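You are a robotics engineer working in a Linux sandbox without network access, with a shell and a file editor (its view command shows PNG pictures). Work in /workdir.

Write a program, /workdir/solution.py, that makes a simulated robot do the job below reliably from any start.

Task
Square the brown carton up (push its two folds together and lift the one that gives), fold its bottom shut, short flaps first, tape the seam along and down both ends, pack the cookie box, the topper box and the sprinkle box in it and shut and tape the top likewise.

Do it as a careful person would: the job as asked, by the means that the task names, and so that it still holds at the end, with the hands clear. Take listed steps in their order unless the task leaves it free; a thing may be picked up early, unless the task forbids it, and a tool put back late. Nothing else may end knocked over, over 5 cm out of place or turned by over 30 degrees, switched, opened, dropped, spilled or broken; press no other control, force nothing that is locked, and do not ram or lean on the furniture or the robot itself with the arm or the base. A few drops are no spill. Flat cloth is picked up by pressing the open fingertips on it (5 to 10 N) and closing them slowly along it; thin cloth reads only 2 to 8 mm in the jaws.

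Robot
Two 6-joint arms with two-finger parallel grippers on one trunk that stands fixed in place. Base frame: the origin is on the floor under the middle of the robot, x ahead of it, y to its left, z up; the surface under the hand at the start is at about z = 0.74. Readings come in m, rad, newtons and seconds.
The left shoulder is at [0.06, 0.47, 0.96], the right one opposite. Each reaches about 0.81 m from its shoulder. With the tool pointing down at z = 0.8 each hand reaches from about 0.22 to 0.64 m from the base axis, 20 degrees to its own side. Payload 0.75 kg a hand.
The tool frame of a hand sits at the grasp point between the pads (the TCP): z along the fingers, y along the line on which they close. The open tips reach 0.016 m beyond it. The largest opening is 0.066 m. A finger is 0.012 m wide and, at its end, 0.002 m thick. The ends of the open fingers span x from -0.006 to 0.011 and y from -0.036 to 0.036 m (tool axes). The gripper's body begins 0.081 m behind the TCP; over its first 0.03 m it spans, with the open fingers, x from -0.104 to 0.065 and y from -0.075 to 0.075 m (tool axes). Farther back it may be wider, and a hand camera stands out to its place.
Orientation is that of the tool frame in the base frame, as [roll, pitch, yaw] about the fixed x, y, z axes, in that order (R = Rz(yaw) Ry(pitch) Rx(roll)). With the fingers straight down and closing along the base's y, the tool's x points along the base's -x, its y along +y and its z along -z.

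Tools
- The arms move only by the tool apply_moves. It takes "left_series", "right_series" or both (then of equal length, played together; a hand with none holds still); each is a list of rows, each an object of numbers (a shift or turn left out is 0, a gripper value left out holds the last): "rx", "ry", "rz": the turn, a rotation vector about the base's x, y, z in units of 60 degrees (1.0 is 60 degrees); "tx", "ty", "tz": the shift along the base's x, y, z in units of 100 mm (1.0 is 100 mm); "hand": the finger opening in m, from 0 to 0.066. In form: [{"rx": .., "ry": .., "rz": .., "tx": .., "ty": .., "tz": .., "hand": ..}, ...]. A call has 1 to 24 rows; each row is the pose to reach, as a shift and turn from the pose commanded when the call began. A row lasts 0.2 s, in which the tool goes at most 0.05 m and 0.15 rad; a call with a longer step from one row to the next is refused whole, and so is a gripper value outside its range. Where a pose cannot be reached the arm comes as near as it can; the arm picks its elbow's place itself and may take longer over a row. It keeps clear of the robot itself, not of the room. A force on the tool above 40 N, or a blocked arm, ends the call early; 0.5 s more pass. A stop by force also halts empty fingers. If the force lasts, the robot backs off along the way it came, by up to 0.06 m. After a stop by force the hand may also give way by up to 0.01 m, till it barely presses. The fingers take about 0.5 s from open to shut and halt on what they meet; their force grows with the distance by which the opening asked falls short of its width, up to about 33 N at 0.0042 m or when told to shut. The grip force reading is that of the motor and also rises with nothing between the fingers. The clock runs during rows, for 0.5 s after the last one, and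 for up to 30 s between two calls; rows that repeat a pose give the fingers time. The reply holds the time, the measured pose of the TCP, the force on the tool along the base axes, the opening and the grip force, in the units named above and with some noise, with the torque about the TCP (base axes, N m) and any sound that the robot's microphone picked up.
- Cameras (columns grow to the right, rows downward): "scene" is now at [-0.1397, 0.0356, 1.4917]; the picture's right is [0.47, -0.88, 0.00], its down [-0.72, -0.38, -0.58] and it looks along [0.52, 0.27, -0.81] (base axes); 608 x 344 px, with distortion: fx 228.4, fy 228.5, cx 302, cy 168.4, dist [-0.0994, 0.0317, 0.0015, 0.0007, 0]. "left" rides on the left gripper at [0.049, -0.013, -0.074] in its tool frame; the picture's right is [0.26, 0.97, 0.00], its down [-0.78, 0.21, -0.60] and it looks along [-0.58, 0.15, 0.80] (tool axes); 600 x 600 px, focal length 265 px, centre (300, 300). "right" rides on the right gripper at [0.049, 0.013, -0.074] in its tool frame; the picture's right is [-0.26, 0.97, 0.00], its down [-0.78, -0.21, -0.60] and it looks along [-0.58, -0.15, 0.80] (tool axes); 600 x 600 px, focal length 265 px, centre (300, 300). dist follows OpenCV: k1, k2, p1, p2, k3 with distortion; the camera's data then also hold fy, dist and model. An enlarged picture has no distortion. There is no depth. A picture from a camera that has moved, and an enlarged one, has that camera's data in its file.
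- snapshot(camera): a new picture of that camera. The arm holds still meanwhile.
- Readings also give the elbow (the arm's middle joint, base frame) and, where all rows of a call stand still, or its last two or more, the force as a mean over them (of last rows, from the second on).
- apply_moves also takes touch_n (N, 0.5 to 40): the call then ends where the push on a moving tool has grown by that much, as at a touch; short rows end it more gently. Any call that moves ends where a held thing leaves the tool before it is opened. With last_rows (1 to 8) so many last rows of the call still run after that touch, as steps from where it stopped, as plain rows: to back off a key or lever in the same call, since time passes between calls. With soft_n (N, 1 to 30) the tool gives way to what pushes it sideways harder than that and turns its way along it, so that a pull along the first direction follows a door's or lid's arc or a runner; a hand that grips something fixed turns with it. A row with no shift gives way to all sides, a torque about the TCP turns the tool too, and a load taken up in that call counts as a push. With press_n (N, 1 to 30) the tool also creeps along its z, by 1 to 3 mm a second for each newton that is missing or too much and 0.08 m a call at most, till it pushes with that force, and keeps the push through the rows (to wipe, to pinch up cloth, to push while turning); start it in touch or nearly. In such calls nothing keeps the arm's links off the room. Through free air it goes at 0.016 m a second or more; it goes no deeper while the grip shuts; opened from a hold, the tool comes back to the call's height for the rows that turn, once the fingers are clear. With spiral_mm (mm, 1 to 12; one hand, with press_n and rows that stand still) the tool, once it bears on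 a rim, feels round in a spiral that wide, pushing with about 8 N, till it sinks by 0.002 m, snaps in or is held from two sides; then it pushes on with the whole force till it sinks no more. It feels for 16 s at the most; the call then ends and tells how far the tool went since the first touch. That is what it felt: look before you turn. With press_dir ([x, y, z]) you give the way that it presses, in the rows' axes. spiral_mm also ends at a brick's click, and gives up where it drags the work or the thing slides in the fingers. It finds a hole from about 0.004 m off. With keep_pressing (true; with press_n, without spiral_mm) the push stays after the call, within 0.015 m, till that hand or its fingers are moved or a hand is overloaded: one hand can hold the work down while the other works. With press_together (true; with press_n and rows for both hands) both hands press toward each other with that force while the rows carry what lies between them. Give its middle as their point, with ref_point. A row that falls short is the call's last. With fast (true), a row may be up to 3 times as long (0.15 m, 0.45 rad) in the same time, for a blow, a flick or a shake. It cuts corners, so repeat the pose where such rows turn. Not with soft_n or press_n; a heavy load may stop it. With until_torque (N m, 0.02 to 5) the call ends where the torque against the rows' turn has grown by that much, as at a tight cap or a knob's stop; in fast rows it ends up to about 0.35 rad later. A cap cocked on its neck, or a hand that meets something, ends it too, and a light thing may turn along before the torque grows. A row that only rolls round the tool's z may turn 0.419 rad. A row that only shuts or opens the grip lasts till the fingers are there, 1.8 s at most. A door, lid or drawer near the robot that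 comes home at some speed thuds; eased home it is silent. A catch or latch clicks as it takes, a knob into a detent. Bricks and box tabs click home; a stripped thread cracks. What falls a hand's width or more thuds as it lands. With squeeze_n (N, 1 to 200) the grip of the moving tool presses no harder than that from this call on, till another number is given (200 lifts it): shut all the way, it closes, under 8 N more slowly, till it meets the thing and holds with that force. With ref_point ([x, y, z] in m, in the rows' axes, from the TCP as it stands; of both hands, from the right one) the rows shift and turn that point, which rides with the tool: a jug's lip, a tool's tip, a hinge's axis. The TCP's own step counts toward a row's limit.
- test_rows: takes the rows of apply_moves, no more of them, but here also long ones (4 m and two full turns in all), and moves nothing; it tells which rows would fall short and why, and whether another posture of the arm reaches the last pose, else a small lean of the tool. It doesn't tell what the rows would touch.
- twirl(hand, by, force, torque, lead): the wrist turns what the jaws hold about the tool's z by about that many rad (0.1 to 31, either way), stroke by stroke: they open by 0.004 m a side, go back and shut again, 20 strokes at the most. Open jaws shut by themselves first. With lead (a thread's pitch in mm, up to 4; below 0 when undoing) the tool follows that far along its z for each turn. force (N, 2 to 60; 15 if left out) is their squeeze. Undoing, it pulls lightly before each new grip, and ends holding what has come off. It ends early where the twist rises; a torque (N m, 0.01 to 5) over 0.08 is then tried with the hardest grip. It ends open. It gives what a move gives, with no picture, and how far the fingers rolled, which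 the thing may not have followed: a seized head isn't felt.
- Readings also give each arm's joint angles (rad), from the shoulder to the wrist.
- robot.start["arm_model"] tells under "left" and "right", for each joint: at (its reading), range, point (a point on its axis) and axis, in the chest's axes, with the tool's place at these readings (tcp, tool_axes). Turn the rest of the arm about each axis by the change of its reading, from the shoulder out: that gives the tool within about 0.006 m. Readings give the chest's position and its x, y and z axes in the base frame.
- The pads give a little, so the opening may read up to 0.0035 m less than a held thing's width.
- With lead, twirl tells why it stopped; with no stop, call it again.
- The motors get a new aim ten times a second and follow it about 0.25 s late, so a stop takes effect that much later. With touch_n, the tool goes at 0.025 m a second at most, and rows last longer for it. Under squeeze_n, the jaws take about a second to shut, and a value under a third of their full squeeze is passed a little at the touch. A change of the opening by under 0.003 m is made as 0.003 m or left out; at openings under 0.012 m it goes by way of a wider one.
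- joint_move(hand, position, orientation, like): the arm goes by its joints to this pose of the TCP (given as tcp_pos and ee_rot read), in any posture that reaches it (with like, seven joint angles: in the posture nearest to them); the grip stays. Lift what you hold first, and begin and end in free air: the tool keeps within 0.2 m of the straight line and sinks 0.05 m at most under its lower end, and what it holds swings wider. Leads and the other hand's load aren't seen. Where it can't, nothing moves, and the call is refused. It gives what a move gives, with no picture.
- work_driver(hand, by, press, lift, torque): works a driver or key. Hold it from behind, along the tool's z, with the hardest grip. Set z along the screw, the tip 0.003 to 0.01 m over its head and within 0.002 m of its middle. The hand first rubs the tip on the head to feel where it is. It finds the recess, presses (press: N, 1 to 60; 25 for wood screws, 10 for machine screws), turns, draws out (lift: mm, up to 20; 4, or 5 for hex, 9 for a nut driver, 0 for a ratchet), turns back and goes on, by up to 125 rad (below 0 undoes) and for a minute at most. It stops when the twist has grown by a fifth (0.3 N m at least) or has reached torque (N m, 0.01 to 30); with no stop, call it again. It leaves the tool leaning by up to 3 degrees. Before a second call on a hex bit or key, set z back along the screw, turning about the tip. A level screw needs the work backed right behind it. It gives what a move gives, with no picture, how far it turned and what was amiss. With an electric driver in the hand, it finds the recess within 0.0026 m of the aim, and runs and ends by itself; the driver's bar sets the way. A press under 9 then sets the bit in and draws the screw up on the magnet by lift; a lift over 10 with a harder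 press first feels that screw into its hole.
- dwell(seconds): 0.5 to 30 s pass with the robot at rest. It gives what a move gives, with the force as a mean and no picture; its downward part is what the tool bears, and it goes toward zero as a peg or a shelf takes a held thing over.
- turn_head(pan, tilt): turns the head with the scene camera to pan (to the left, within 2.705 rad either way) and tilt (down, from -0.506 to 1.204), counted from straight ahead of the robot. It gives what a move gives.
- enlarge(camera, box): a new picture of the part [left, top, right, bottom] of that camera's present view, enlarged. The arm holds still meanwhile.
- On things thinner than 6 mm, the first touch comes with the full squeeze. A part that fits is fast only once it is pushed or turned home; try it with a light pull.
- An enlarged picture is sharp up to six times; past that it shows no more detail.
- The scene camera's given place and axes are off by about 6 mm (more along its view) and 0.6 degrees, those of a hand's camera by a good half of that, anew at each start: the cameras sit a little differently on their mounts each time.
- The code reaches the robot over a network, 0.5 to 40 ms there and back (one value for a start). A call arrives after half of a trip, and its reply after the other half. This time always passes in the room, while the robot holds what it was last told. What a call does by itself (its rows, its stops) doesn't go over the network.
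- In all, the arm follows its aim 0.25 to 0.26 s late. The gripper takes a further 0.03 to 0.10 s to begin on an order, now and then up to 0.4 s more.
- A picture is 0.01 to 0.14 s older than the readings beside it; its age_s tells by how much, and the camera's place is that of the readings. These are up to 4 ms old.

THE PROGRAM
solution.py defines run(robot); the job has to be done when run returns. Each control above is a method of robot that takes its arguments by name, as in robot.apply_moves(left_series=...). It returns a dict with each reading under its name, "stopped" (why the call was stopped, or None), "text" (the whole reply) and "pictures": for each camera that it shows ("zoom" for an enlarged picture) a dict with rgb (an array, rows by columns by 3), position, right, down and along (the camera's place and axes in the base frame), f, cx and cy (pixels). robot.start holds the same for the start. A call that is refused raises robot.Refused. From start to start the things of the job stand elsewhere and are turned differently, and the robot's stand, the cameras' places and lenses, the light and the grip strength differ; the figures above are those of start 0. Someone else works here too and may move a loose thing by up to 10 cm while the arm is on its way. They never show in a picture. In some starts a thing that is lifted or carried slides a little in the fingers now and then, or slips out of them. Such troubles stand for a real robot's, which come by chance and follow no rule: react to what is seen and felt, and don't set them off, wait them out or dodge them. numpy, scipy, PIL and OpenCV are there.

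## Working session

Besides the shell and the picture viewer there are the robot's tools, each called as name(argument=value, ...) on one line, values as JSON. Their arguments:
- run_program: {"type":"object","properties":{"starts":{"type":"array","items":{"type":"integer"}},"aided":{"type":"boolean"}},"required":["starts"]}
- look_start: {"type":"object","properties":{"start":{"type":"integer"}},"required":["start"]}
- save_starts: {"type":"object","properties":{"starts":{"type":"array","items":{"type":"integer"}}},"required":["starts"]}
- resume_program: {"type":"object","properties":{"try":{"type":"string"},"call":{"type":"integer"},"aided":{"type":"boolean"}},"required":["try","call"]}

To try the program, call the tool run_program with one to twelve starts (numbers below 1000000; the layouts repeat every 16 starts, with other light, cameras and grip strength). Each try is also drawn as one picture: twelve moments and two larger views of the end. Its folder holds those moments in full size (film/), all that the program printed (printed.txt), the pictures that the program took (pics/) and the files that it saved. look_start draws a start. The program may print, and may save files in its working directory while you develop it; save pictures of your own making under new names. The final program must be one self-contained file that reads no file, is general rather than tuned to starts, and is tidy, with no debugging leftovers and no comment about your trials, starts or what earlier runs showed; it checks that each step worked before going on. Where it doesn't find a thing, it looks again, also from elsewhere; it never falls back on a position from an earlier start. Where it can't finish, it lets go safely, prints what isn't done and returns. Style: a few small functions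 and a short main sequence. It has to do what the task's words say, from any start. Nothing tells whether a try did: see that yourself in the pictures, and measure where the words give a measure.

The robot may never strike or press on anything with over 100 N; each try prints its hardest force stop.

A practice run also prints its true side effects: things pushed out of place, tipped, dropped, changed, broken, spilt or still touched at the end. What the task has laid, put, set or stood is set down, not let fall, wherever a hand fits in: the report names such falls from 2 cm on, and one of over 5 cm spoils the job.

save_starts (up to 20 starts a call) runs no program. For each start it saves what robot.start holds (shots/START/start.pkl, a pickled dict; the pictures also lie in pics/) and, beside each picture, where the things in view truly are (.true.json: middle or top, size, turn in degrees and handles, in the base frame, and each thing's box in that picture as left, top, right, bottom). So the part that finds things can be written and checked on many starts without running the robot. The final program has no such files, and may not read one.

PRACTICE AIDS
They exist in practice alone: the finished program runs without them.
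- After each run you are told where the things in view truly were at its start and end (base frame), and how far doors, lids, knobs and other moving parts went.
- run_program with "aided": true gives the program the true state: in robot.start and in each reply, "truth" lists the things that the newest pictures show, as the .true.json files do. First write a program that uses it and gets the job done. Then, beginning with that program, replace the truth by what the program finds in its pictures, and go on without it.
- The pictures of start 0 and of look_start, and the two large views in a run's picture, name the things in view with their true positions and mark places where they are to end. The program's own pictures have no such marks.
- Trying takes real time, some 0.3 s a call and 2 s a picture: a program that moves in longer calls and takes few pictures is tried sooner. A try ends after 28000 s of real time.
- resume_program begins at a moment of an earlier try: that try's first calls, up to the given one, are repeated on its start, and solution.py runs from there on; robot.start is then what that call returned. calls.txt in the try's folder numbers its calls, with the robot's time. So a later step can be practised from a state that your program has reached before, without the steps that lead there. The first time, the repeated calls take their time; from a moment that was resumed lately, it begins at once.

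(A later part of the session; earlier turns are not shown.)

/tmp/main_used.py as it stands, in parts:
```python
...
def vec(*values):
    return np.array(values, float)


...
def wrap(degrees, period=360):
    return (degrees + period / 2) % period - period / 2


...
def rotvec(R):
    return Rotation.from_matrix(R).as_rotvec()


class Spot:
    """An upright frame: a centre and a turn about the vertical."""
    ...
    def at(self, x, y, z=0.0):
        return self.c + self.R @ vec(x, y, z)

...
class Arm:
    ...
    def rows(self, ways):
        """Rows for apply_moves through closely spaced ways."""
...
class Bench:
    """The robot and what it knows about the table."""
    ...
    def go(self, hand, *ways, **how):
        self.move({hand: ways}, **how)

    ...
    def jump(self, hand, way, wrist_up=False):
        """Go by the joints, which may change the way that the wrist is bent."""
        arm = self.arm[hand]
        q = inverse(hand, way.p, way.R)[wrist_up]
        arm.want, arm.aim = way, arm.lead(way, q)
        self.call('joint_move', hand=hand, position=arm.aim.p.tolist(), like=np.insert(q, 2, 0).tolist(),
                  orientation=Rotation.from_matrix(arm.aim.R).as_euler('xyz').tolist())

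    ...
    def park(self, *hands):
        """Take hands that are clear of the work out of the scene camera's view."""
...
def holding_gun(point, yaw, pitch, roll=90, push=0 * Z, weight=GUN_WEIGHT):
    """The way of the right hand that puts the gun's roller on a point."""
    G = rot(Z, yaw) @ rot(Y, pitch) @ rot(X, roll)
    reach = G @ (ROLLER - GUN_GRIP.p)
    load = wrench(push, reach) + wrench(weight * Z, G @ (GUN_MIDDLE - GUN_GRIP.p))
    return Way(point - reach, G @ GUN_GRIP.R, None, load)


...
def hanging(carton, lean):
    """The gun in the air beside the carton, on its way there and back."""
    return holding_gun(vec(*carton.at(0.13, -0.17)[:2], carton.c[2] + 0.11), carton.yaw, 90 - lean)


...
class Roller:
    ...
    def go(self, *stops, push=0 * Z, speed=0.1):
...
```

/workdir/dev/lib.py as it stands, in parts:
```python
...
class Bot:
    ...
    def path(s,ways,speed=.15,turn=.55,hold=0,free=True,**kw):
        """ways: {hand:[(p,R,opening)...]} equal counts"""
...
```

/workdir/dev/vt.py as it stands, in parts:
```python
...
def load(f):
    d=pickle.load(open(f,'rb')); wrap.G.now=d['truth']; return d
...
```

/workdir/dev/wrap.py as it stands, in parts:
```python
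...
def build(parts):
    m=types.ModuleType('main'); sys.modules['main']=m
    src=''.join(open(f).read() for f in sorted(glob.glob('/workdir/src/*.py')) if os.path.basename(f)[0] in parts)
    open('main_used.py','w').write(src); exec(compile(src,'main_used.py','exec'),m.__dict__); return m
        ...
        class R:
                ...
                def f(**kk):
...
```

```bash
cd /workdir; cat > dev/ty.py <<'E'
import re,sys,glob
# table of the roller's true y (and lag y) through each taping pass
for r in sorted(sum([glob.glob('/workdir/runs/'+p) for p in sys.argv[2:]],[])):
    L=open(r+'/log.txt').read().splitlines(); row=''; mode=sys.argv[1]; part=None
    def flush():
        global row
        if row: print(r.split('_')[-1][5:].ljust(4),row)
        row=''
    for l in L:
        if l.startswith('== '): st=l.split()[1]
        m=re.search(r'^\[(\d+)\] (.*?) \[(-?\d+) (-?\d+) (-?\d+)\] true\[(-?\d+) (-?\d+) (-?\d+)\] cant\[(-?\d+) (-?\d+)\] lag\[(-?\d+) (-?\d+) (-?\d+)\].* g\[\s*(-?\d+)\s+(-?\d+)\s+(-?\d+)\]',l)
        if not m: continue
        tag=m.group(2); v=list(map(int,m.groups()[2:]))
        if tag=='felt top':
            flush(); part={-35:'far',0:'top'}.get(v[2],'near')
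            if part==mode: row=f'{st:5s} '
        if part==mode:
            if mode=='top': row+=f'{tag[:2]}{v[4]:+3d}/{v[9]:+d}{"r" if "rip" in l else " "} '
            else: row+=f'{tag[:2]}{v[3]:4d},{v[4]:+3d},{v[5]:3d} l{v[9]:+d} c{v[6]},{v[7]} g{v[13]}{"r" if "rip" in l else " "}|'
    flush()
E
python dev/ty.py near '062_*'; python dev/ty.py far '062_*'
```

```text
22   tape  fe -79, -9, 62 l-1 c2,0 g-12 |pr-125, -3, 38 l-2 c-1,0 g-11r|ro-124, -4, 21 l-3 c-1,0 g-10r|ro-124, -3,  5 l-3 c0,0 g-10r|cu-128, -3, -2 l-1 c2,2 g-11 |
24   tape  fe -75, +2, 59 l+0 c4,0 g-5 |pr-124, -8, 30 l-1 c0,0 g-2 |ro-121, -9,  4 l+2 c0,1 g-3r|ro-120, -9,-20 l+2 c0,1 g-3 |cu-134, -4,-10 l+0 c3,1 g-4 |
24   tape  fe -87, +4, 57 l+1 c6,0 g-5 |pr-123, -7, 29 l-1 c2,0 g-4 |ro-122,-14,  6 l+4 c1,0 g-2r|ro-120,-15,-17 l+4 c1,0 g-3 |cu-128,-12, -3 l+1 c4,1 g-3 |
26   tape  fe -90, -4, 56 l+0 c0,0 g-2 |pr-127, -4, 34 l+0 c-1,1 g-2 |ro-127, -2, 20 l-2 c-1,0 g-2r|ro-127, -2,  1 l-2 c-1,0 g-2r|cu-132, -6, -7 l+1 c2,3 g-4 |
26   tape2 fe -94, +8, 59 l-4 c4,0 g-6 |pr-127, +2, 26 l+1 c3,1 g-4r|ro-127, -5, 16 l-4 c0,0 g-2 |ro-127,-10, -9 l+2 c0,1 g-2r|cu-152,-11,-16 l+3 c3,4 g-4 |
31   tape  fe -82, -5, 58 l-1 c10,-1 g-14 |pr-125, -3, 28 l-2 c8,-1 g-13 |ro-120,-24, -2 l+2 c3,0 g-10r|ro-118,-24,-25 l+2 c3,0 g-10 |cu-137,-22,-12 l-1 c4,0 g-11 |
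31   tape  fe -87, +7, 60 l+1 c7,0 g-10r|pr-123,-10, 35 l-2 c2,0 g-7 |ro-123,-16, 12 l+1 c1,1 g-6r|ro-122,-20, -8 l+2 c1,1 g-6 |cu-125,-13,  1 l-1 c4,1 g-9 |
31   tape2 fe -78, -1, 62 l-6 c3,-1 g-9 |pr-125, -9, 30 l-4 c-1,0 g-7r|pr-123,-18, 19 l+1 c-1,1 g-7 |ro-123,-16,  8 l-3 c-1,0 g-7r|ro-117,-20,-28 l+2 c-2,1 g-7r|cu-144,-14,-21 l+2 c3,1 g-10 |
32   tape  fe -91, -4, 61 l+0 c4,0 g-9 |pr-125, -3, 43 l-2 c3,-1 g-8r|ro-124, -9, 21 l+1 c2,0 g-7r|ro-125,-11,  2 l+1 c2,0 g-7r|cu-127, -9,  2 l+0 c3,0 g-8 |
32   tape2 fe -84, +5, 63 l-4 c3,-1 g-7 |pr-126, -9, 29 l+1 c2,1 g-6r|ro-124, -9, 19 l-4 c0,0 g-5 |ro-124,-16, -8 l+1 c0,1 g-4r|cu-131,-20, -6 l+3 c2,3 g-4 |
32   tape2 fe -84,+10, 78 l-4 c7,-1 g-8 |pr-119,-11, 56 l-3 c5,-1 g-7r|pr-118,-14, 57 l-1 c5,-1 g-7 |ro-120,-12, 55 l-8 c4,-2 g-6 |ro-123, -9, 50 l-7 c6,-2 g-7 |cu-131,-22, 11 l+2 c5,1 g-6 |
32   tape2 fe -85,+10, 77 l-3 c7,-1 g-9 |pr-120, -9, 56 l-2 c6,-1 g-8r|pr-120, -9, 57 l-1 c7,-1 g-8 |ro-121, -6, 55 l-8 c6,-2 g-8 |ro-124, -5, 51 l-8 c7,-3 g-8 |cu-135,-18, 13 l+2 c6,0 g-7 |
33   tape  fe -71, -5, 59 l+1 c-2,1 g-3r|pr-129,-27, 32 l-1 c-15,3 g6r|pr-127,-31, 23 l+2 c-14,4 g7 |ro-126,-30,  8 l+2 c-14,3 g6 |ro-127,-32, -9 l+2 c-14,3 g6 |cu-135, +6,-10 l+3 c1,6 g-4 |
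33   tape2 fe -72,-14, 60 l-3 c4,0 g-8 |pr-125,-21, 14 l+1 c-2,2 g-4 |ro-125,-24,  0 l-3 c-4,1 g-3 |ro-125,-36,-21 l+1 c-6,3 g-2 |cu-144,-17,-24 l+1 c3,4 g-6 |
33   tape2 fe -74, -2, 62 l-5 c1,0 g-5 |pr-124,-14, 26 l+0 c-3,1 g-2r|ro-127,-45,  7 l-3 c-14,3 g5 |ro-124,-46,-18 l+2 c-12,5 g4 |cu-155,-22,-16 l+3 c0,8 g-2 |
34   tape  fe -87, -5, 61 l+0 c5,0 g-8r|pr-125, -6, 36 l-2 c2,0 g-5 |ro-124,-13, 17 l+2 c1,1 g-4r|ro-123,-16, -4 l+3 c0,1 g-4r|cu-127,-12, -1 l+1 c3,2 g-6 |
35   tape  fe -89,+11, 58 l+1 c10,-2 g-9 |pr-129, -1, 35 l+2 c9,-1 g-9r|ro-129, +0, 21 l+1 c9,-2 g-9 |ro-129, -1,  1 l+0 c9,-2 g-9r|cu-136, -4, -6 l+3 c7,-6 g-11 |
35   tape2 fe -87, -1, 65 l-4 c10,-1 g-7r|pr-131, -1, 29 l-6 c6,-1 g-6 |pr-128,-12, 19 l+4 c8,0 g-6r|ro-128, -8, 11 l+0 c8,-1 g-6 |ro-128,-12,-13 l+4 c9,0 g-7r|cu-144,-14,-22 l+4 c9,-1 g-9 |
35   tape2 fe -76,+19, 63 l-4 c9,-1 g-11 |pr-128, +1, 38 l-2 c8,-1 g-9 |ro-128, +2, 21 l-3 c8,-1 g-10r|ro-128, -4, -4 l+3 c8,0 g-9r|cu-145, -5,-14 l+4 c8,-3 g-12 |
36   tape  fe -87, -7, 59 l+0 c1,0 g-5 |pr-125, -1, 33 l+0 c0,0 g-6 |ro-125, +0, 20 l+0 c0,0 g-6 |ro-125, +1,  0 l-1 c0,0 g-6r|cu-130, +2, -4 l+0 c2,1 g-6 |
36   tape2 fe -90, -2, 63 l-6 c4,0 g-5 |pr-126, +2, 36 l-5 c3,0 g-5r|ro-126, +2, 20 l-6 c3,-1 g-5 |ro-125, -5, -3 l-1 c3,1 g-4r|cu-142, -5, -2 l+2 c4,1 g-5 |
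37   tape  fe -84,-10, 59 l+0 c4,0 g-9 |pr-127, -6, 29 l+3 c3,1 g-10r|ro-127, -6, 16 l+2 c3,1 g-9 |ro-127, -4,  0 l+0 c3,0 g-9r|cu-132, -5, -5 l+3 c5,1 g-10 |
37   tape2 fe -93, +3, 61 l-5 c5,-1 g-10 |pr-151, +4, 52 l-11 c3,-3 g-9 |ro-149, +8, 49 l-15 c2,-5 g-10 |ro-127, -6,  4 l-1 c1,0 g-9r|
37   tape2 fe -89,+14, 61 l-6 c7,-1 g-12 |pr-143, +3, 53 l-11 c5,-4 g-12 |ro-143, +6, 51 l-16 c5,-6 g-12 |ro-126, -6,  6 l-5 c3,-2 g-11r|cu-132,-17, -8 l+0 c5,1 g-11 |
39   tape  fe -72, +3, 62 l+2 c-2,1 g-3r|pr-125, -3, 42 l+0 c-3,1 g-2 |ro-125,-13, 20 l+2 c-4,2 g-1r|ro-125,-21,  2 l+3 c-6,2 g0 |cu-130, -8, -5 l+4 c2,6 g-5 |
43   tape  fe -84, -4, 59 l+2 c1,0 g-4 |pr-126, -5, 38 l+0 c-1,0 g-3 |ro-125, -3, 21 l-1 c-1,-1 g-2r|ro-125, -4,  2 l-1 c-1,0 g-2r|cu-129, -7, -3 l+2 c1,2 g-3 |
43   tape2 fe -90, +1, 63 l-6 c6,-1 g-5 |pr-155, +1, 52 l-11 c5,-3 g-5 |ro-153, +2, 52 l-11 c5,-3 g-6 |ro-146, -1, 33 l-8 c5,-3 g-5 |cu-136, -8, 10 l-1 c5,-3 g-5 |
43   tape2 fe -85,+12, 61 l-4 c6,-1 g-6 |pr-127, +5, 31 l-6 c2,-2 g-5 |pr-126, -7, 20 l+2 c4,1 g-4r|ro-126, -9,  9 l-4 c2,0 g-3r|ro-124,-19,-17 l+2 c0,1 g-2r|cu-137,-18,-14 l+1 c3,3 g-2 |
43   tape2 fe -86,+16, 82 l-4 c8,-1 g-7 |pr -94,-12, 62 l-3 c4,-1 g-7 |pr -67,-13, 62 l+1 c5,-1 g-7 |pr -62,-13, 62 l+0 c7,0 g-7 |pr -61,-13, 62 l-1 c7,0 g-7r|ro -60, -9, 60 l-9 c6,-2 g-6 |ro -61, -7, 53 l-6 c8,-2 g-7 |cu -86, -7, 58 l-14 c7,-3 g-4 |
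22   tape  fe  84,-41, 61 l-1 c-1,0 g-15 |pr 125, +6,  8 l-3 c0,-1 g-16 |ro 126, +6, 30 l-2 c0,0 g-16r|fa  84, +7,104 l-9 c3,0 g-15r|
24   tape  fe  76,-45, 60 l+1 c0,1 g-5 |pr 123, +8, -3 l-1 c1,-1 g-6 |pr 120, +6,-22 l+2 c0,0 g-7 |pr 119, +6,-27 l+3 c0,0 g-7 |pr 117, +8,-27 l+3 c-1,-1 g-7 |ro 114, +7, -8 l+3 c0,0 g-7 |fa 109,+10, 61 l+3 c-1,-1 g-7r|
26   tape  fe  84,-50, 63 l+2 c1,1 g-11 |pr 124, +3,  4 l+0 c2,0 g-12 |ro 123, +0, 21 l+2 c2,1 g-11r|fa  81, +2, 99 l-7 c3,0 g-11r|
26   tape2 fe  85,-38, 65 l-1 c-1,-2 g-15 |pr 125, +4, 11 l-2 c-2,-2 g-16r|ro 123, -4, 28 l+2 c-1,-1 g-15r|fa  81, +1,105 l-5 c3,0 g-14r|
31   tape  fe  78,-42, 60 l+0 c-1,-1 g-14 |pr 125, +6, -2 l-1 c0,-1 g-15 |pr 122, +3,-16 l+3 c0,0 g-15 |ro 119, +5,  1 l+1 c0,0 g-15 |fa 113, +6, 62 l+2 c-1,0 g-15r|
31   tape2 fe  90,-41, 61 l+0 c-2,-2 g-16 |pr 124, +2,  6 l-3 c-2,-1 g-16r|ro 120, -1, 12 l+0 c-1,-1 g-15r|fa  73,+15, 86 l-5 c-1,-3 g-18r|
32   tape  fe  79,-41, 61 l+1 c-2,0 g-6 |pr 126, +5,  7 l+0 c-2,-1 g-7 |ro 125, +3, 30 l-2 c-1,0 g-6r|fa  87, -2,103 l-6 c3,1 g-4r|
32   tape2 fe  83,-41, 61 l+0 c-2,-1 g-6 |pr 125, +3,  9 l-2 c-1,-1 g-5r|ro 124, -2, 22 l+3 c-1,0 g-5r|fa  83, +4,100 l-6 c2,1 g-5r|
33   tape  fe  72,-55, 62 l+1 c-1,0 g-9 |pr 125, +0,  6 l-1 c1,0 g-9r|ro 121, -2, 12 l+0 c1,1 g-8 |fa  74, +3, 83 l-5 c2,0 g-9r|
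33   tape2 fe  84,-29, 65 l-1 c-3,-4 g-14 |pr 125,+13,  6 l-1 c-3,-3 g-14r|ro 122,+15, 14 l+2 c-4,-3 g-15r|fa  80,+20, 86 l-5 c-1,-3 g-13r|
34   tape  fe  80,-36, 62 l+1 c-1,-1 g-11 |pr 125, +4,  7 l-1 c0,-1 g-11 |ro 121, +2, 17 l+2 c0,0 g-11 |fa  77,+11, 99 l-7 c1,-2 g-12r|
35   tape  fe  82,-55, 62 l+3 c-1,0 g-13 |pr 124, +3,  0 l+2 c0,0 g-15 |ro 123, +9, 29 l+0 c-1,0 g-15r|fa  81, +7,101 l-5 c2,0 g-15r|
35   tape2 fe  82,-25, 69 l-3 c-4,-6 g-21 |pr 125, -4, 13 l+1 c-4,-4 g-23 |ro 123, -8, 27 l+4 c-1,-2 g-21r|fa  85, -2, 95 l-3 c5,-1 g-19r|
36   tape  fe  82,-36, 62 l+1 c-4,-2 g-7 |pr 126, +0,  3 l+1 c-2,-2 g-7r|ro 124, -4, 24 l+2 c-1,0 g-5r|fa  82, -4, 98 l-6 c2,-1 g-5r|
36   tape2 fe  85,-38, 62 l-2 c-1,0 g-3 |pr 125, +3,  5 l-1 c0,0 g-2r|ro 124, +2, 22 l+2 c-1,0 g-4r|fa  83, +8, 97 l-6 c3,1 g-3r|
37   tape  fe  85,-48, 63 l+0 c-2,-1 g-15 |pr 126, -2,  6 l-1 c-1,-1 g-15 |ro 125, -4, 32 l-1 c-1,-1 g-15r|fa  85, -4,106 l-8 c3,-1 g-13r|
37   tape2 fe  88,-39, 63 l+0 c1,-1 g-16 |pr 125,+11,  8 l-1 c0,-1 g-17r|ro 124, +8, 27 l+1 c0,0 g-17r|fa  83,+13,101 l-5 c4,0 g-16r|
39   tape  fe  77,-56, 61 l+1 c1,2 g-11 |pr 127,+13,  8 l-1 c3,1 g-13 |ro 126,+11, 28 l+0 c2,1 g-12r|fa  86,+15,108 l-6 c6,2 g-10r|
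43   tape  fe  77,-53, 61 l+1 c-1,1 g-3 |pr 124, -4,  3 l+1 c0,1 g-2 |ro 124, -6, 16 l+5 c0,1 g-3r|fa  82, +1, 94 l-5 c2,0 g-3r|
43   tape2 fe  85,-46, 63 l-1 c-2,0 g-3 |pr 125, +3,  7 l-3 c-1,0 g-2r|ro 124, +0, 20 l+2 c-1,0 g-3r|fa  81, +6, 95 l-6 c2,1 g-2r|
```

```bash
cd /workdir; python dev/ty.py top '062_*'
```

```text
22   tape  fe +8/-1r pr -2/-1  fa -8/+3r pr -9/+1r ro -9/+5r ro -9/+4r ro -7/+3r ro -7/+3r ro -7/+3r ro -8/+3r ne -6/+1r 
24   tape  fe+16/-1  pr -8/+3r fa-13/+4r pr -7/-1  ro-15/+4  ro-14/+4  ro-14/+3  
24   tape  fe-16/+1  pr -2/+0  fa -7/+4r pr +1/-1  ro -2/+4r ro -2/+4r ro -1/+4r ro -2/+4r ro +0/+3r ro -2/+3r ne -5/+7r 
26   tape  fe +4/+0  pr-15/+3  fa-24/+8  pr-14/+0  ro-18/+4  ro-16/+4  ro-17/+4  
26   tape  fe-15/+1  pr-15/+2  fa-19/+5r pr-13/+0r ro-14/+4  ro-14/+4r ro-10/+3  
26   tape  fe-12/+0r pr-14/+2  fa-19/+5r pr-12/-1r ro-13/+4r ro-12/+3  ro-11/+3r ro -8/+4r ro -9/+4r ro -8/+4r ne -4/+2r 
26   tape2 fe -2/+0  pr -1/+0r fa -6/+6r pr -2/+1r ro -4/+3r ro -4/+2r ro -3/+3r ro -2/+4r ro -1/+4r ro -2/+2r ne -1/+4r 
31   tape  fe+28/-1  pr -9/+2r fa -6/-1r pr -6/-3r ro -8/+2r ro -6/+2r ro -7/+2r ro -7/+2r ro -9/+3r ro -3/+0r ne -8/+4r 
31   tape2 fe+14/-1r pr-11/+4  fa-19/+4r pr-13/+0  ro-16/+2  ro-20/+3  ro-21/+3  
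31   tape2 fe-21/+1  pr -9/+1r fa-13/+5  pr -9/+0  ro -9/+3r ro -8/+2r ro -6/+2r ro -8/+2r ro -7/+3r ro -7/+4r ne -8/+3r 
32   tape  fe +9/+0r pr -7/+2  fa -5/-1r pr -9/+1r ro-11/+5r ro-10/+4r ro-11/+5r ro -9/+4r ro -9/+4r ro -1/+0r ne -5/+4  
32   tape2 fe +2/-1r pr -6/+2  fa-10/+6r pr -5/+0r ro -6/+3r ro -5/+3r ro -7/+4r ro -5/+4r ro -4/+4r ro -3/+3r ne -2/+2r 
33   tape  fe+18/+1  pr-20/+4  fa-23/+2  pr-18/+1  ro-21/+4  ro-21/+4  ro-19/+4  
33   tape  fe-20/+2  pr-17/+2  fa-19/+1  pr-17/+1  ro-17/+4  ro-16/+4  ro-17/+5  
33   tape  fe-16/+2  pr-17/+2  fa-26/+4  pr-21/+1  ro-20/+5  ro-20/+4  ro-18/+5  
33   tape  fe -3/+1r pr -3/+1  fa -5/+4r pr +0/+0r ro -5/+4  ro -7/+4  ro -6/+4r 
33   tape  fe -7/+2  pr-11/+2  fa-13/-1  pr-14/+2  ro-13/+4  ro-13/+4  ro-11/+4  
33   tape  fe -9/+0  pr-12/+2  fa-13/-1  pr-12/+1  ro-12/+4  ro-12/+4  ro-10/+4  
33   tape  fe +5/+1r pr +2/+2  fa -9/+2r pr -8/+1  ro-12/+5  ro-11/+5  ro-11/+5  
33   tape  fe -9/+2  pr -2/+1r fa -4/+4r pr +3/+0r ro -2/+4r ro -1/+4r ro -2/+4r ro -2/+5r ro -3/+5r ro -4/+5r ne +3/+2r 
33   tape2 fe+15/+0  pr -3/+2  fa -7/+4r pr -5/+1r ro -9/+4r ro -8/+4r ro -9/+3r ro-14/+4r ro-14/+4  ro-12/+2  ne-12/+2r 
33   tape2 fe +8/+0  pr +8/+1  fa +4/+1r pr +3/+0r ro +1/+3r ro +0/+4r ro +0/+3r ro +1/+3r ro +2/+2r ro +1/+4r ne -1/+2r 
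34   tape  fe +8/+4  pr -4/+4  fa -8/+4r pr -6/+1r ro-10/+5r ro -9/+5r ro -9/+4r ro-11/+6r ro-10/+5r ro-12/+6r ne-11/+5r 
35   tape  fe+19/+1  pr -5/+4r fa -9/+5r pr -3/+1  ro -4/+4r ro -1/+5r ro +0/+4r ro +1/+5r ro +4/+5r ro +7/+3r ne +8/+6r 
35   tape2 fe +6/+0  pr +0/+5r fa +1/+1r pr -3/+2r ro -5/+4r ro -5/+3r ro -7/+3r ro -8/+3r ro -9/+4r ro -4/-2r ne-14/+6r 
36   tape  fe -1/+0  pr-15/+2  fa-22/+4  pr-15/-1  ro-22/+7  ro-20/+4  ro-19/+4  
36   tape  fe-17/+1  pr-12/+2  fa-19/+6r pr-14/+0  ro-17/+4  ro-16/+6  ro-12/+3  
36   tape  fe-13/+0  pr-11/+0r fa-19/+5  pr-13/+0r ro-15/+5  ro-11/+3r ro-11/+3r ro -9/+4r ro -9/+5r ro-10/+5r ne -4/+2r 
36   tape2 fe+14/-2  pr -3/-1  fa -9/+3r pr -4/-1r ro-10/+2r ro -8/+2  ro -4/+0r ro -7/+2r ro -9/+3r ro -4/-1r ne -8/+1r 
37   tape  fe -4/+0r pr-20/+2  fa-22/+4  pr-21/+1  ro-21/+3  ro-22/+4  ro-21/+2  
37   tape  fe-19/-1  pr-18/+2  fa-21/+3  pr-19/+0  ro-22/+4  ro-19/+3  ro-19/+3  
37   tape  fe-19/+0  pr-16/+2  fa-24/+3  pr-19/+0  ro-21/+3  ro-21/+3  ro-19/+3  
37   tape  fe +6/+0r pr -3/+0r fa-10/+5  pr -7/+0  ro-10/+3r ro-11/+3r ro-10/+3r ro-11/+4r ro-11/+4r ro-15/+5r ne-10/+1r 
37   tape2 fe +8/+0  pr -1/+1  fa -6/+7r pr -2/+1r ro -5/+4r ro -5/+3r ro -3/+3r ro -4/+3r ro -6/+4r ro -4/+4r ne -6/+3r 
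39   tape  fe+12/+0r pr +6/+2  fa +0/+4r pr +5/+1r ro +0/+5r ro +3/+4r ro +2/+5r ro +2/+5r ro +2/+5r ro +8/+0r ne +4/+2r 
43   tape  fe +0/+0  pr-18/+3  fa-22/+4  pr-18/+1  ro-22/+5  ro-20/+5  ro-19/+5  
43   tape  fe-18/+2  pr -9/+2  fa-16/+4r pr-10/+0r ro-12/+5r ro-10/+5  ro-10/+4r ro -7/+4r ro -7/+4r ro -7/+5r ne -3/+3r 
43   tape2 fe+10/-1  pr-10/+2  fa-16/+5r pr-12/+0r ro-17/+5  ro-16/+4  ro-16/+3  
43   tape2 fe-11/-2  pr-29/+9  pr-21/+2  fa-16/-3  pr-19/-1  ro-22/+3  ro-22/+2  ro-20/+3  
43   tape2 fe-18/-4  pr-27/+8  pr-22/+1  fa-19/-3  pr-23/+1  ro-24/+2  ro-22/+2  ro-23/+3  
43   tape2 fe +9/-1r pr -9/+0  fa-10/+3r pr -7/-1r ro-11/+2r ro-11/+2r ro-11/+2r ro-10/+2r ro -8/+1r ro -7/+2r ne-10/+3r 
```

```bash
cd /workdir; cat > solution.py <<'E'
import sys; sys.path.insert(0,'/workdir/dev')
import wrap,re,numpy as np
def run(robot):
    m=wrap.build('abcdefg'); m.note=lambda *a:None
    b=m.Bench(robot); b.park()
    c=m.Spot(m.vec(.503,-.065,.79),-42)
    b.jump('right',m.hanging(c,30),wrist_up=True)
    b.go('right',m.holding_gun(c.at(-.1,0,.1),-42,30),m.holding_gun(c.at(-.14,0,.1),-42,10))
    a=b.arm['right']; out=open('probe.txt','w'); first=True
    for yaw,cy,lean,roll in ((-42,-.065,80,90),(-42,-.065,74,90),(-42,-.065,88,90),(-55,-.065,80,90),(-42,-.065,80,82),(-42,-.065,80,98),(-42,0,80,90)):
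        line=[]
        for cx in (.46,.48,.50,.52,.54,.56):
            c=m.Spot(m.vec(cx,cy,.79),yaw); rows=[]; zs=np.linspace(.07,-.045,24); ws=[]
            for z in zs:
                w=m.holding_gun(c.at(-m.OUTSIDE,0,z),yaw+4,90-lean,roll); ws.append(w)
                v=[*(w.p-a.aim.p)*10,*m.rotvec(w.R@a.aim.R.T)/np.radians(60)]
                rows.append(dict(zip(('tx','ty','tz','rx','ry','rz'),map(float,v))))
            r=robot.test_rows(right_series=rows)
            if first: out.write(r['text'][:1500]+'\n'); first=False
            k=re.findall(r'row (\d+)',r['text']); k=min(map(int,k)) if k else 25
            w=ws[min(k,24)-1]; wr=w.p-m.WRIST*w.R[:,2]
            line.append('%d:z%.0f(w%.0f,%.0f)'%(cx*1000,zs[min(k,24)-1]*1000,wr[0]*1000,wr[2]*1000))
        print(yaw,cy,lean,roll,' '.join(line))
    c=m.Spot(m.vec(.46,-.065,.79),-42)
    b.go('right',m.holding_gun(c.at(-.14,0,.08),-42,10))
    r=robot.apply_moves(right_series=[dict(tz=-.2*k) for k in range(1,6)]); out.write(r['text']+'\n'); print(r['right_tcp_pos'],a.aim.p)
    r=robot.apply_moves(right_series=[dict(tz=0)]*2); out.write(r['text']+'\n'); print(r['right_tcp_pos'])
    r=robot.apply_moves(right_series=[dict(tz=.2*k) for k in range(1,6)]); print(r['right_tcp_pos'])
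E
```

```text
(no output)
```

run_program(starts=[43], aided=true)

```text
start 43: the program ran to its end; ended at 14 s after 49 calls; force stops 0; side effects: none; picture: runs/063_start43/film.png
truly, at the start (base frame, m): brown carton middle [0.423, 0.14, 0.742], turned -90.0 degrees; cookie box middle [0.619, 0.215, 0.759], turned -132.0 degrees; brown carton inside top [0.381, 0.14, 0.818], turned -90.0 degrees; topper box middle [0.625, 0.426, 0.757], turned 88.0 degrees; sprinkle box middle [0.505, -0.179, 0.758], turned 169.0 degrees; brown carton back bottom flap middle [0.337, -0.01, 0.751], turned to 0.0 degrees (shut 90.0, open 0.0); brown carton back wall middle [0.423, -0.01, 0.751], turned to 178.0 degrees (shut 90.0, open 0.0); brown carton back top flap middle [0.509, -0.01, 0.751], turned to 0.0 degrees (shut 90.0, open 0.0); brown carton left wall middle [0.423, 0.175, 0.748], turned to 2.0 degrees (shut 90.0, open 0.0); brown carton left bottom flap middle [0.341, 0.175, 0.748], turned to 0.0 degrees (shut 90.0, open 0.0); brown carton left top flap middle [0.505, 0.175, 0.748], turned to 0.0 degrees (shut 90.0, open 0.0); brown carton front bottom flap middle [0.337, 0.14, 0.742], turned to 0.0 degrees (shut 90.0, open 0.0); brown carton front top flap middle [0.509, 0.14, 0.742], turned to 0.0 degrees (shut 90.0, open 0.0); red tape gun middle [0.452, -0.321, 0.769], turned 10.0 degrees
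truly, at the end (base frame, m): brown carton middle [0.423, 0.14, 0.742], turned -90.0 degrees; cookie box middle [0.619, 0.215, 0.759], turned -132.0 degrees; brown carton inside top [0.381, 0.14, 0.818], turned -90.0 degrees; topper box middle [0.625, 0.426, 0.757], turned 88.0 degrees; sprinkle box middle [0.505, -0.179, 0.758], turned 169.0 degrees; brown carton left bottom flap middle [0.341, 0.175, 0.748], turned to 0.0 degrees (shut 90.0, open 0.0); brown carton front bottom flap middle [0.337, 0.14, 0.742], turned to 0.0 degrees (shut 90.0, open 0.0); brown carton back bottom flap middle [0.337, -0.01, 0.751], turned to 0.0 degrees (shut 90.0, open 0.0); brown carton left wall middle [0.423, 0.175, 0.748], turned to 2.0 degrees (shut 90.0, open 0.0); brown carton back wall middle [0.423, -0.01, 0.751], turned to 178.0 degrees (shut 90.0, open 0.0); brown carton left top flap middle [0.505, 0.175, 0.748], turned to 0.0 degrees (shut 90.0, open 0.0); brown carton front top flap middle [0.509, 0.14, 0.742], turned to 0.0 degrees (shut 90.0, open 0.0); brown carton back top flap middle [0.509, -0.01, 0.751], turned to 0.0 degrees (shut 90.0, open 0.0)
truly, parts that move: brown carton back bottom flap turns from 90 (shut) to 0 (open) degrees: 0 at the start, 0 to 0 on the way, 0 at the end; brown carton back wall turns from 90 (shut) to 0 (open) degrees: 178 at the start, 178 to 178 on the way, 178 at the end; brown carton back top flap turns from 90 (shut) to 0 (open) degrees: 0 at the start, 0 to 0 on the way, 0 at the end; brown carton left wall turns from 90 (shut) to 0 (open) degrees: 2 at the start, 2 to 2 on the way, 2 at the end; brown carton left bottom flap turns from 90 (shut) to 0 (open) degrees: 0 at the start, 0 to 0 on the way, 0 at the end; brown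 carton left top flap turns from 90 (shut) to 0 (open) degrees: 0 at the start, 0 to 0 on the way, 0 at the end; brown carton front bottom flap turns from 90 (shut) to 0 (open) degrees: 0 at the start, 0 to 0 on the way, 0 at the end; brown carton front top flap turns from 90 (shut) to 0 (open) degrees: 0 at the start, 0 to 0 on the way, 0 at the end
-42 -0.065 80 90 460:z60(w113,915) 480:z55(w133,910) 500:z10(w153,865) 520:z5(w173,860) 540:z-5(w193,850) 560:z-15(w213,840)
-42 -0.065 74 90 460:z40(w119,912) 480:z35(w139,907) 500:z-10(w159,862) 520:z-15(w179,857) 540:z-20(w199,852) 560:z-45(w219,827)
-42 -0.065 88 90 460:z70(w107,900) 480:z70(w127,900) 500:z35(w147,865) 520:z35(w167,865) 540:z30(w187,860) 560:z30(w207,860)
-55 -0.065 80 90 460:z10(w131,865) 480:z10(w151,865) 500:z10(w171,865) 520:z-5(w191,850) 540:z-30(w211,825) 560:z-20(w231,835)
-42 -0.065 80 82 460:z50(w121,930) 480:z45(w141,925) 500:z-20(w161,860) 520:z-20(w181,860) 540:z-25(w201,855) 560:z-45(w221,835)
-42 -0.065 80 98 460:z70(w108,898) 480:z65(w128,893) 500:z35(w148,863) 520:z35(w168,863) 540:z25(w188,853) 560:z5(w208,833)
-42 0 80 90 460:z60(w113,915) 480:z55(w133,910) 500:z10(w153,865) 520:z5(w173,860) 540:z-5(w193,850) 560:z-15(w213,840)
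[0.2329, 0.1479, 0.9123] [0.231 0.152 0.946]
[0.2329, 0.1479, 0.9123]
[0.2333, 0.1488, 0.985]
```

```bash
cd /workdir; cat runs/063_start43/probe.txt | cut -c1-900 | head -60
```

```text
right hand would fall short: row 3, 4, 5, 6, 7, 8, 9, 10, 11, 12, 13, 14, 15, 16, 17, 18, 19, 20, 21, 22, 23, 24 (row 3: the arm would meet the robot's body; short by 0.005 m and 0.0 rad; no clear posture reaches the last pose from here)
clock: 11.6
left_tcp_pos: [0.2981, 0.4008, 1.0451]
left_ee_rot: [-3.135, 0.01, 3.133]
left_ft_force: [2.2, -0.6, -0.6]
left_wrist_torque: [0.01, -0.05, 0.03]
left_grip_width: 0.0659
left_finger_force: 0.0
left_joint angles: [0.281, -0.374, 0.0, 1.998, 0.003, 1.504, 0.271]
left_elbow: [0.008, 0.485, 1.2611]
right_tcp_pos: [0.2329, 0.1479, 0.9123]
right_ee_rot: [-1.567, 0.148, -0.735]
right_ft_force: [-1.6, -8.8, 9.8]
right_wrist_torque: [-1.04, 0.66, 0.19]
right_grip_width: 0.0659
right_finger_force: 0.1
right_joint angles: [1.489, 0.812, 0.0, 1.543, 0.824, -0.976, -1.969]
right_elbow: [0.0812, -0.212, 1.1231]
right hand out of reach, approached as far as the arm can: row 2 (row 2: the arm would meet the robot's body; short by 0.016 m and 0.0 rad)
right joints allow a turn about the tool's z of: [3.142, -0.175]
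chest position: [0.0001, -0.0001, 0.96]
chest axes: [[1.0, 0.0, 0.0], [0.0, 1.0, 0.0], [0.0, 0.0, 1.0]]
head pan, tilt: [0.133, 0.742]
clock: 12.5
left_tcp_pos: [0.298, 0.4008, 1.0451]
left_ee_rot: [-3.135, 0.01, 3.133]
left_ft_force: [1.8, -0.9, 1.1]
left_mean force: [1.85, -1.32, 0.42]
left_wrist_torque: [-0.01, -0.02, 0.07]
left_grip_width: 0.0659
left_finger_force: 0.0
left_joint angles: [0.281, -0.374, 0.0, 1.998, 0.003, 1.504, 0.271]
left_elbow: [0.008, 0.485, 1.2611]
right_tcp_pos: [0.2329, 0.1479, 0.9123]
right_ee_rot: [-1.567, 0.148, -0.735]
right_ft_force: [-1.5, -7.3, 8.9]
right_mean force: [-1.31, -7.98, 9.15]
right_wrist_torque: [-1.0, 0.59, 0.32]
right_grip_width: 0.0659
right_finger_force: 0.0
right_joint angles: [1.489, 0.812, 0.0, 1.541, 0.824, -0.976, -1.969]
right_elbow: [0.0812, -0.212, 1.1231]
right joints allow a turn about the tool's z of: [3.142, -0.175]
chest position: [0.0001, -0.0001, 0.96]
chest axes: [[1.0, 0.0, 0.0], [0.0, 1.0, 0.0], [0.0, 0.0, 1.0]]
head pan, tilt: [0.133, 0.742]
```

```bash
cd /workdir; python - <<'E'
import json,glob
for s in range(16):
    f=glob.glob(f'shots/{s}/pics/*scene*.true.json')[0]; d=json.load(open(f)); d=d if isinstance(d,list) else d.get('things',d)
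    o={}
    for f in glob.glob(f'shots/{s}/pics/*.true.json'):
        d=json.load(open(f)); d=d if isinstance(d,list) else list(d.values())[0]
        for t in d: o[t['name']]=t
    g=o.get('red tape gun'); 
    P=lambda n:(('%4.0f %4.0f %4.0f'%(o[n].get('centre',o[n].get('middle'))[0]*1000,o[n].get('centre',o[n].get('middle'))[1]*1000,o[n]['yaw'])) if n in o else '-')
    print(s,'gun',P('red tape gun'),'| carton',P('brown carton'),'|',P('cookie box'),'|',P('topper box'),'|',P('sprinkle box'))
E
for r in runs/062_*; do python - $r <<'E'
import pickle,sys,glob
sys.path.insert(0,'/workdir/dev'); import wrap,os
os.chdir('/tmp'); m=wrap.build('abcdefg')
d=pickle.load(open(sorted(glob.glob('/workdir/'+sys.argv[1]+'/st/*_open.ck'))[0],'rb'))['b']
print(sys.argv[1][-7:],'edge %.3f'%d['edge'],'gun',d['gun_home'].c[:2].round(3),round(d['gun_home'].yaw))
E
done
```

```text
start22 edge 0.300 gun [ 0.54  -0.333] 7
start24 edge 0.296 gun [ 0.451 -0.321] 9
start26 edge 0.244 gun [ 0.447 -0.313] 0
start31 edge 0.232 gun [ 0.455 -0.325] 10
start32 edge 0.216 gun [ 0.464 -0.301] 19
start33 edge 0.216 gun [ 0.465 -0.267] 8
start34 edge 0.240 gun [ 0.448 -0.281] 9
start35 edge 0.212 gun [ 0.415 -0.276] -1
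start36 edge 0.216 gun [ 0.426 -0.324] 12
start37 edge 0.224 gun [ 0.473 -0.316] 2
start39 edge 0.240 gun [ 0.539 -0.26 ] 26
start43 edge 0.240 gun [ 0.446 -0.32 ] 9Traceback (most recent call last):
  File "<stdin>", line 7, in <module>
TypeError: 'float' object is not iterable
```

```bash
cd /workdir; f=$(ls shots/0/pics/*scene*.true.json); head -c 600 $f; echo; python - <<'E'
import pickle
for s in range(16):
    d=pickle.load(open(f'shots/{s}/start.pkl','rb'))
    if s==0: print(list(d.keys()))
    break
E
```

```text
{"time_s": 0.0, "things": [{"name": "brown carton", "centre": [0.351, 0.137, 0.742], "size": [0.22, 0.096, 0.004], "yaw": -71.0, "tilt": 0, "foot_top_z": [0.74, 0.743]}, {"name": "cookie box", "centre": [0.591, 0.167, 0.759], "size": [0.115, 0.056, 0.038], "yaw": 154.0, "tilt": 0, "foot_top_z": [0.74, 0.778], "box": [341, 123, 370, 147]}, {"name": "brown carton inside", "top": [0.312, 0.124, 0.818], "size": [0.208, 0.138], "yaw": -71.0}, {"name": "topper box", "centre": [0.59, 0.387, 0.757], "size": [0.095, 0.05, 0.034], "yaw": -179.0, "tilt": 0, "foot_top_z": [0.74, 0.774], "box": [301, 108, 
['stopped', 'text', 'clock', 'left_tcp_pos', 'left_ee_rot', 'left_ft_force', 'left_wrist_torque', 'left_grip_width', 'left_finger_force', 'left_joint angles', 'left_elbow', 'right_tcp_pos', 'right_ee_rot', 'right_ft_force', 'right_wrist_torque', 'right_grip_width', 'right_finger_force', 'right_joint angles', 'right_elbow', 'chest position', 'chest axes', 'head pan, tilt', 'pictures', 'arm_model']
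```

```bash
cd /workdir; python - <<'E'
import json,glob
for s in list(range(16))+[100,101,116,117]:
    o={}
    for f in glob.glob(f'shots/{s}/pics/*.true.json'):
        for t in json.load(open(f))['things']: o[t['name']]=t
    P=lambda n:(('%4.0f %4.0f %4.0f'%(o[n]['centre'][0]*1000,o[n]['centre'][1]*1000,o[n]['yaw'])) if n in o else '-')
    print(s,'gun',P('red tape gun'),'| carton',P('brown carton'),'|',P('cookie box'),'|',P('topper box'),'|',P('sprinkle box'))
E
```

```text
0 gun  468 -303   20 | carton  351  137  -71 |  591  167  154 |  590  387 -179 |  588 -134   13
1 gun  466 -264    9 | carton  411  215 -117 |  343  423   58 |  607  373  -74 |  494  -97   51
2 gun  448 -285   10 | carton  452  147  -96 |  420  376 -104 |  707  406   91 |  695 -283  101
3 gun  420 -284   -1 | carton  387   44  -95 |  310  327  -99 |  507  229   64 |  570 -108  128
4 gun  430 -326   14 | carton  365  117  -62 |  338  438  -24 |  596  213  -17 |  576 -162   57
5 gun  463 -319    2 | carton  426  137  -83 |  296  398 -134 |  541  361 -118 |  625  -99  102
6 gun  532 -335    8 | carton - |  720  322 -143 |  686  150   50 |  633 -189  139
7 gun - | carton  419   26 -107 |  391  320 -148 |  512  263  104 |  634  -58  -57
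8 gun  452 -321   10 | carton  423  140  -90 |  437  342    0 |  613  227 -118 |  621 -114  -77
9 gun  456 -324    4 | carton  403  156  -79 |  357  359 -105 |  617  263   78 |  537 -158    6
10 gun  445 -319    0 | carton  392  167    1 |  548  383 -126 |  391  394  -60 |  550 -141   77
11 gun  452 -321   10 | carton - |  619  215 -132 |  625  426   88 |  505 -179  169
12 gun  438 -314   18 | carton - |  378  411  -59 |  621  363  -39 |  548 -120   45
13 gun  412 -208    0 | carton  324  243  -80 |  449  414  170 |  596  278   12 |  572  -66   -8
14 gun  396 -309   25 | carton  388  118  -49 |  324  354  106 |  671  388 -119 |  681 -229  101
15 gun - | carton  444  106  -83 |  398  349   34 |  600  415   54 |  659 -224   99
100 gun  430 -326   14 | carton  365  117  -62 |  338  437  -24 |  596  212  -17 |  576 -162   56
101 gun - | carton  426  137  -83 |  296  398 -134 |  541  360 -118 |  625  -99  102
116 gun  430 -326   14 | carton  365  117  -62 |  338  437  -24 |  596  212  -17 |  576 -162   56
117 gun  463 -319    2 | carton  426  137  -83 |  296  398 -134 |  541  361 -118 |  625  -99  102
```

```bash
cd /workdir; cat dev/vt.py; cat dev/v9.py; cat dev/chk.py; nproc
```

```text
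import sys,glob,pickle,time,os; sys.path.insert(0,'/workdir/dev')
import numpy as np,cv2,wrap
from PIL import Image
os.chdir('/workdir/v'); m=wrap.build('abcdef'); os.chdir('/workdir')
PAL=np.array([(255,255,255),(150,110,70),(255,150,0),(255,0,0),(0,0,255),(0,200,0),(40,40,40)],'uint8')
def load(f):
    d=pickle.load(open(f,'rb')); wrap.G.now=d['truth']; return d
def overlay(im,v,parts,col=(0,255,255)):
    for c,k in parts: cv2.polylines(im,[cv2.convexHull((v.pixels(c)*16).round().astype(np.int32))],True,col,1,cv2.LINE_AA,4)
    return im
def montage(ims,cols,s=1):
    ims=[cv2.resize(i,(int(608*s),int(608*s*i.shape[0]/i.shape[1])),interpolation=cv2.INTER_AREA) for i in ims]
    H=max(i.shape[0] for i in ims); ims=[np.pad(i,((0,H-i.shape[0]),(0,0),(0,0))) for i in ims]
    while len(ims)%cols: ims.append(ims[0]*0)
    Image.fromarray(np.vstack([np.hstack(ims[i:i+cols]) for i in range(0,len(ims),cols)])).save('/workdir/v/a.png')
import sys; sys.path.insert(0,'/workdir/dev')
from vt import *
import types
def hv(d,h):
    a=m.Arm(h,d['read']); a.offset=d['off'][h]; read,true=a.as_read(),a.pose(); R=true.R@read.R.T; p=d['pic']
    return m.View({**p,'position':true.p+R@(p['position']-read.p),**{k:R@p[k] for k in('right','down','along')}},d['mount'][h]),a
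for f in sorted(glob.glob('runs/061*/see/*_[lr].pkl')):
    if not any(k in f for k in('cookie','topper','sprinkle')): continue
    d=load(f); h='left' if f[-5]=='l' else 'right'; v,a=hv(d,h); c=m.Spot(*d['at']['carton'])
    if np.linalg.norm((a.pose().p-c.c)[:2])>.06: continue
    inside=c.c+m.grid(np.linspace(-.1,.1,100),np.linspace(-.07,.07,70),0)@c.R.T
    print(f[9:],[round(float(v.sample(v.colour==k,inside).mean()),3) for k in(m.RED,m.BLUE,m.GREEN)],(a.pose().p-c.c)[2].round(3))
b=types.SimpleNamespace(at={},splay=0)
for r in('25','31'):
  for pat,right,wrong in(('*stand_z','tube','open'),('*tuck_z','open','tube'),('*flip_z','bottom shut','on end'),('*upright_z','on end','bottom shut'),('*upright_z','on end','upright'),('*splay_z','upright','on end')):
    f=sorted(glob.glob(f'runs/061_start{r}/see/{pat}.pkl'))[0]; d=load(f); v=m.View(d['pic'],d['mount']['scene']); c=m.Spot(*d['at']['carton'])
    if right=='tube': c=m.Spot(c.c,c.yaw-90)
    b.at['carton']=c; t=time.time(); o=[]
    for s in(right,wrong):
        k=m.fit_carton(b,v,s,[c.c],[0]); o.append('%s %.2f sk%.0f'%(s,k.quality,k.skew))
    t1=time.time(); places=[c.c,*m.likely_places(types.SimpleNamespace(right_end=-.4),v,(m.CARD,),.15,c.c[2])][:3]
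    k=m.fit_carton(b,v,wrong,places,(0,-45,45,90)); print(r,o,'wide wrong %.2f'%k.quality,'t %.1f %.1f'%(t1-t,time.time()-t1))
# undefined / unused global names in the built program
import sys,os,dis,builtins,types; sys.path.insert(0,'/workdir/dev'); import wrap; os.chdir('/tmp'); m=wrap.build('abcdefg')
used=set()
def walk(c):
    for i in dis.get_instructions(c):
        if i.opname in('LOAD_GLOBAL','LOAD_NAME'): used.add(i.argval)
        if i.opname in('LOAD_ATTR','LOAD_METHOD'): attrs.add(i.argval)
    for k in c.co_consts:
        if isinstance(k,types.CodeType): walk(k)
attrs=set(); walk(compile(open('main_used.py').read(),'m','exec'))
print('undefined',[n for n in used if not hasattr(m,n) and not hasattr(builtins,n) and n not in('note','seen')])
print('unused',[n for n in vars(m) if n not in used and not n.startswith('__')],[k for c in vars(m).values() if isinstance(c,type) and c.__module__=='main' and not issubclass(c,tuple) for k in vars(c) if not k.startswith('__') and k not in attrs])
print(len(open('main_used.py').readlines()),'lines')
2
```

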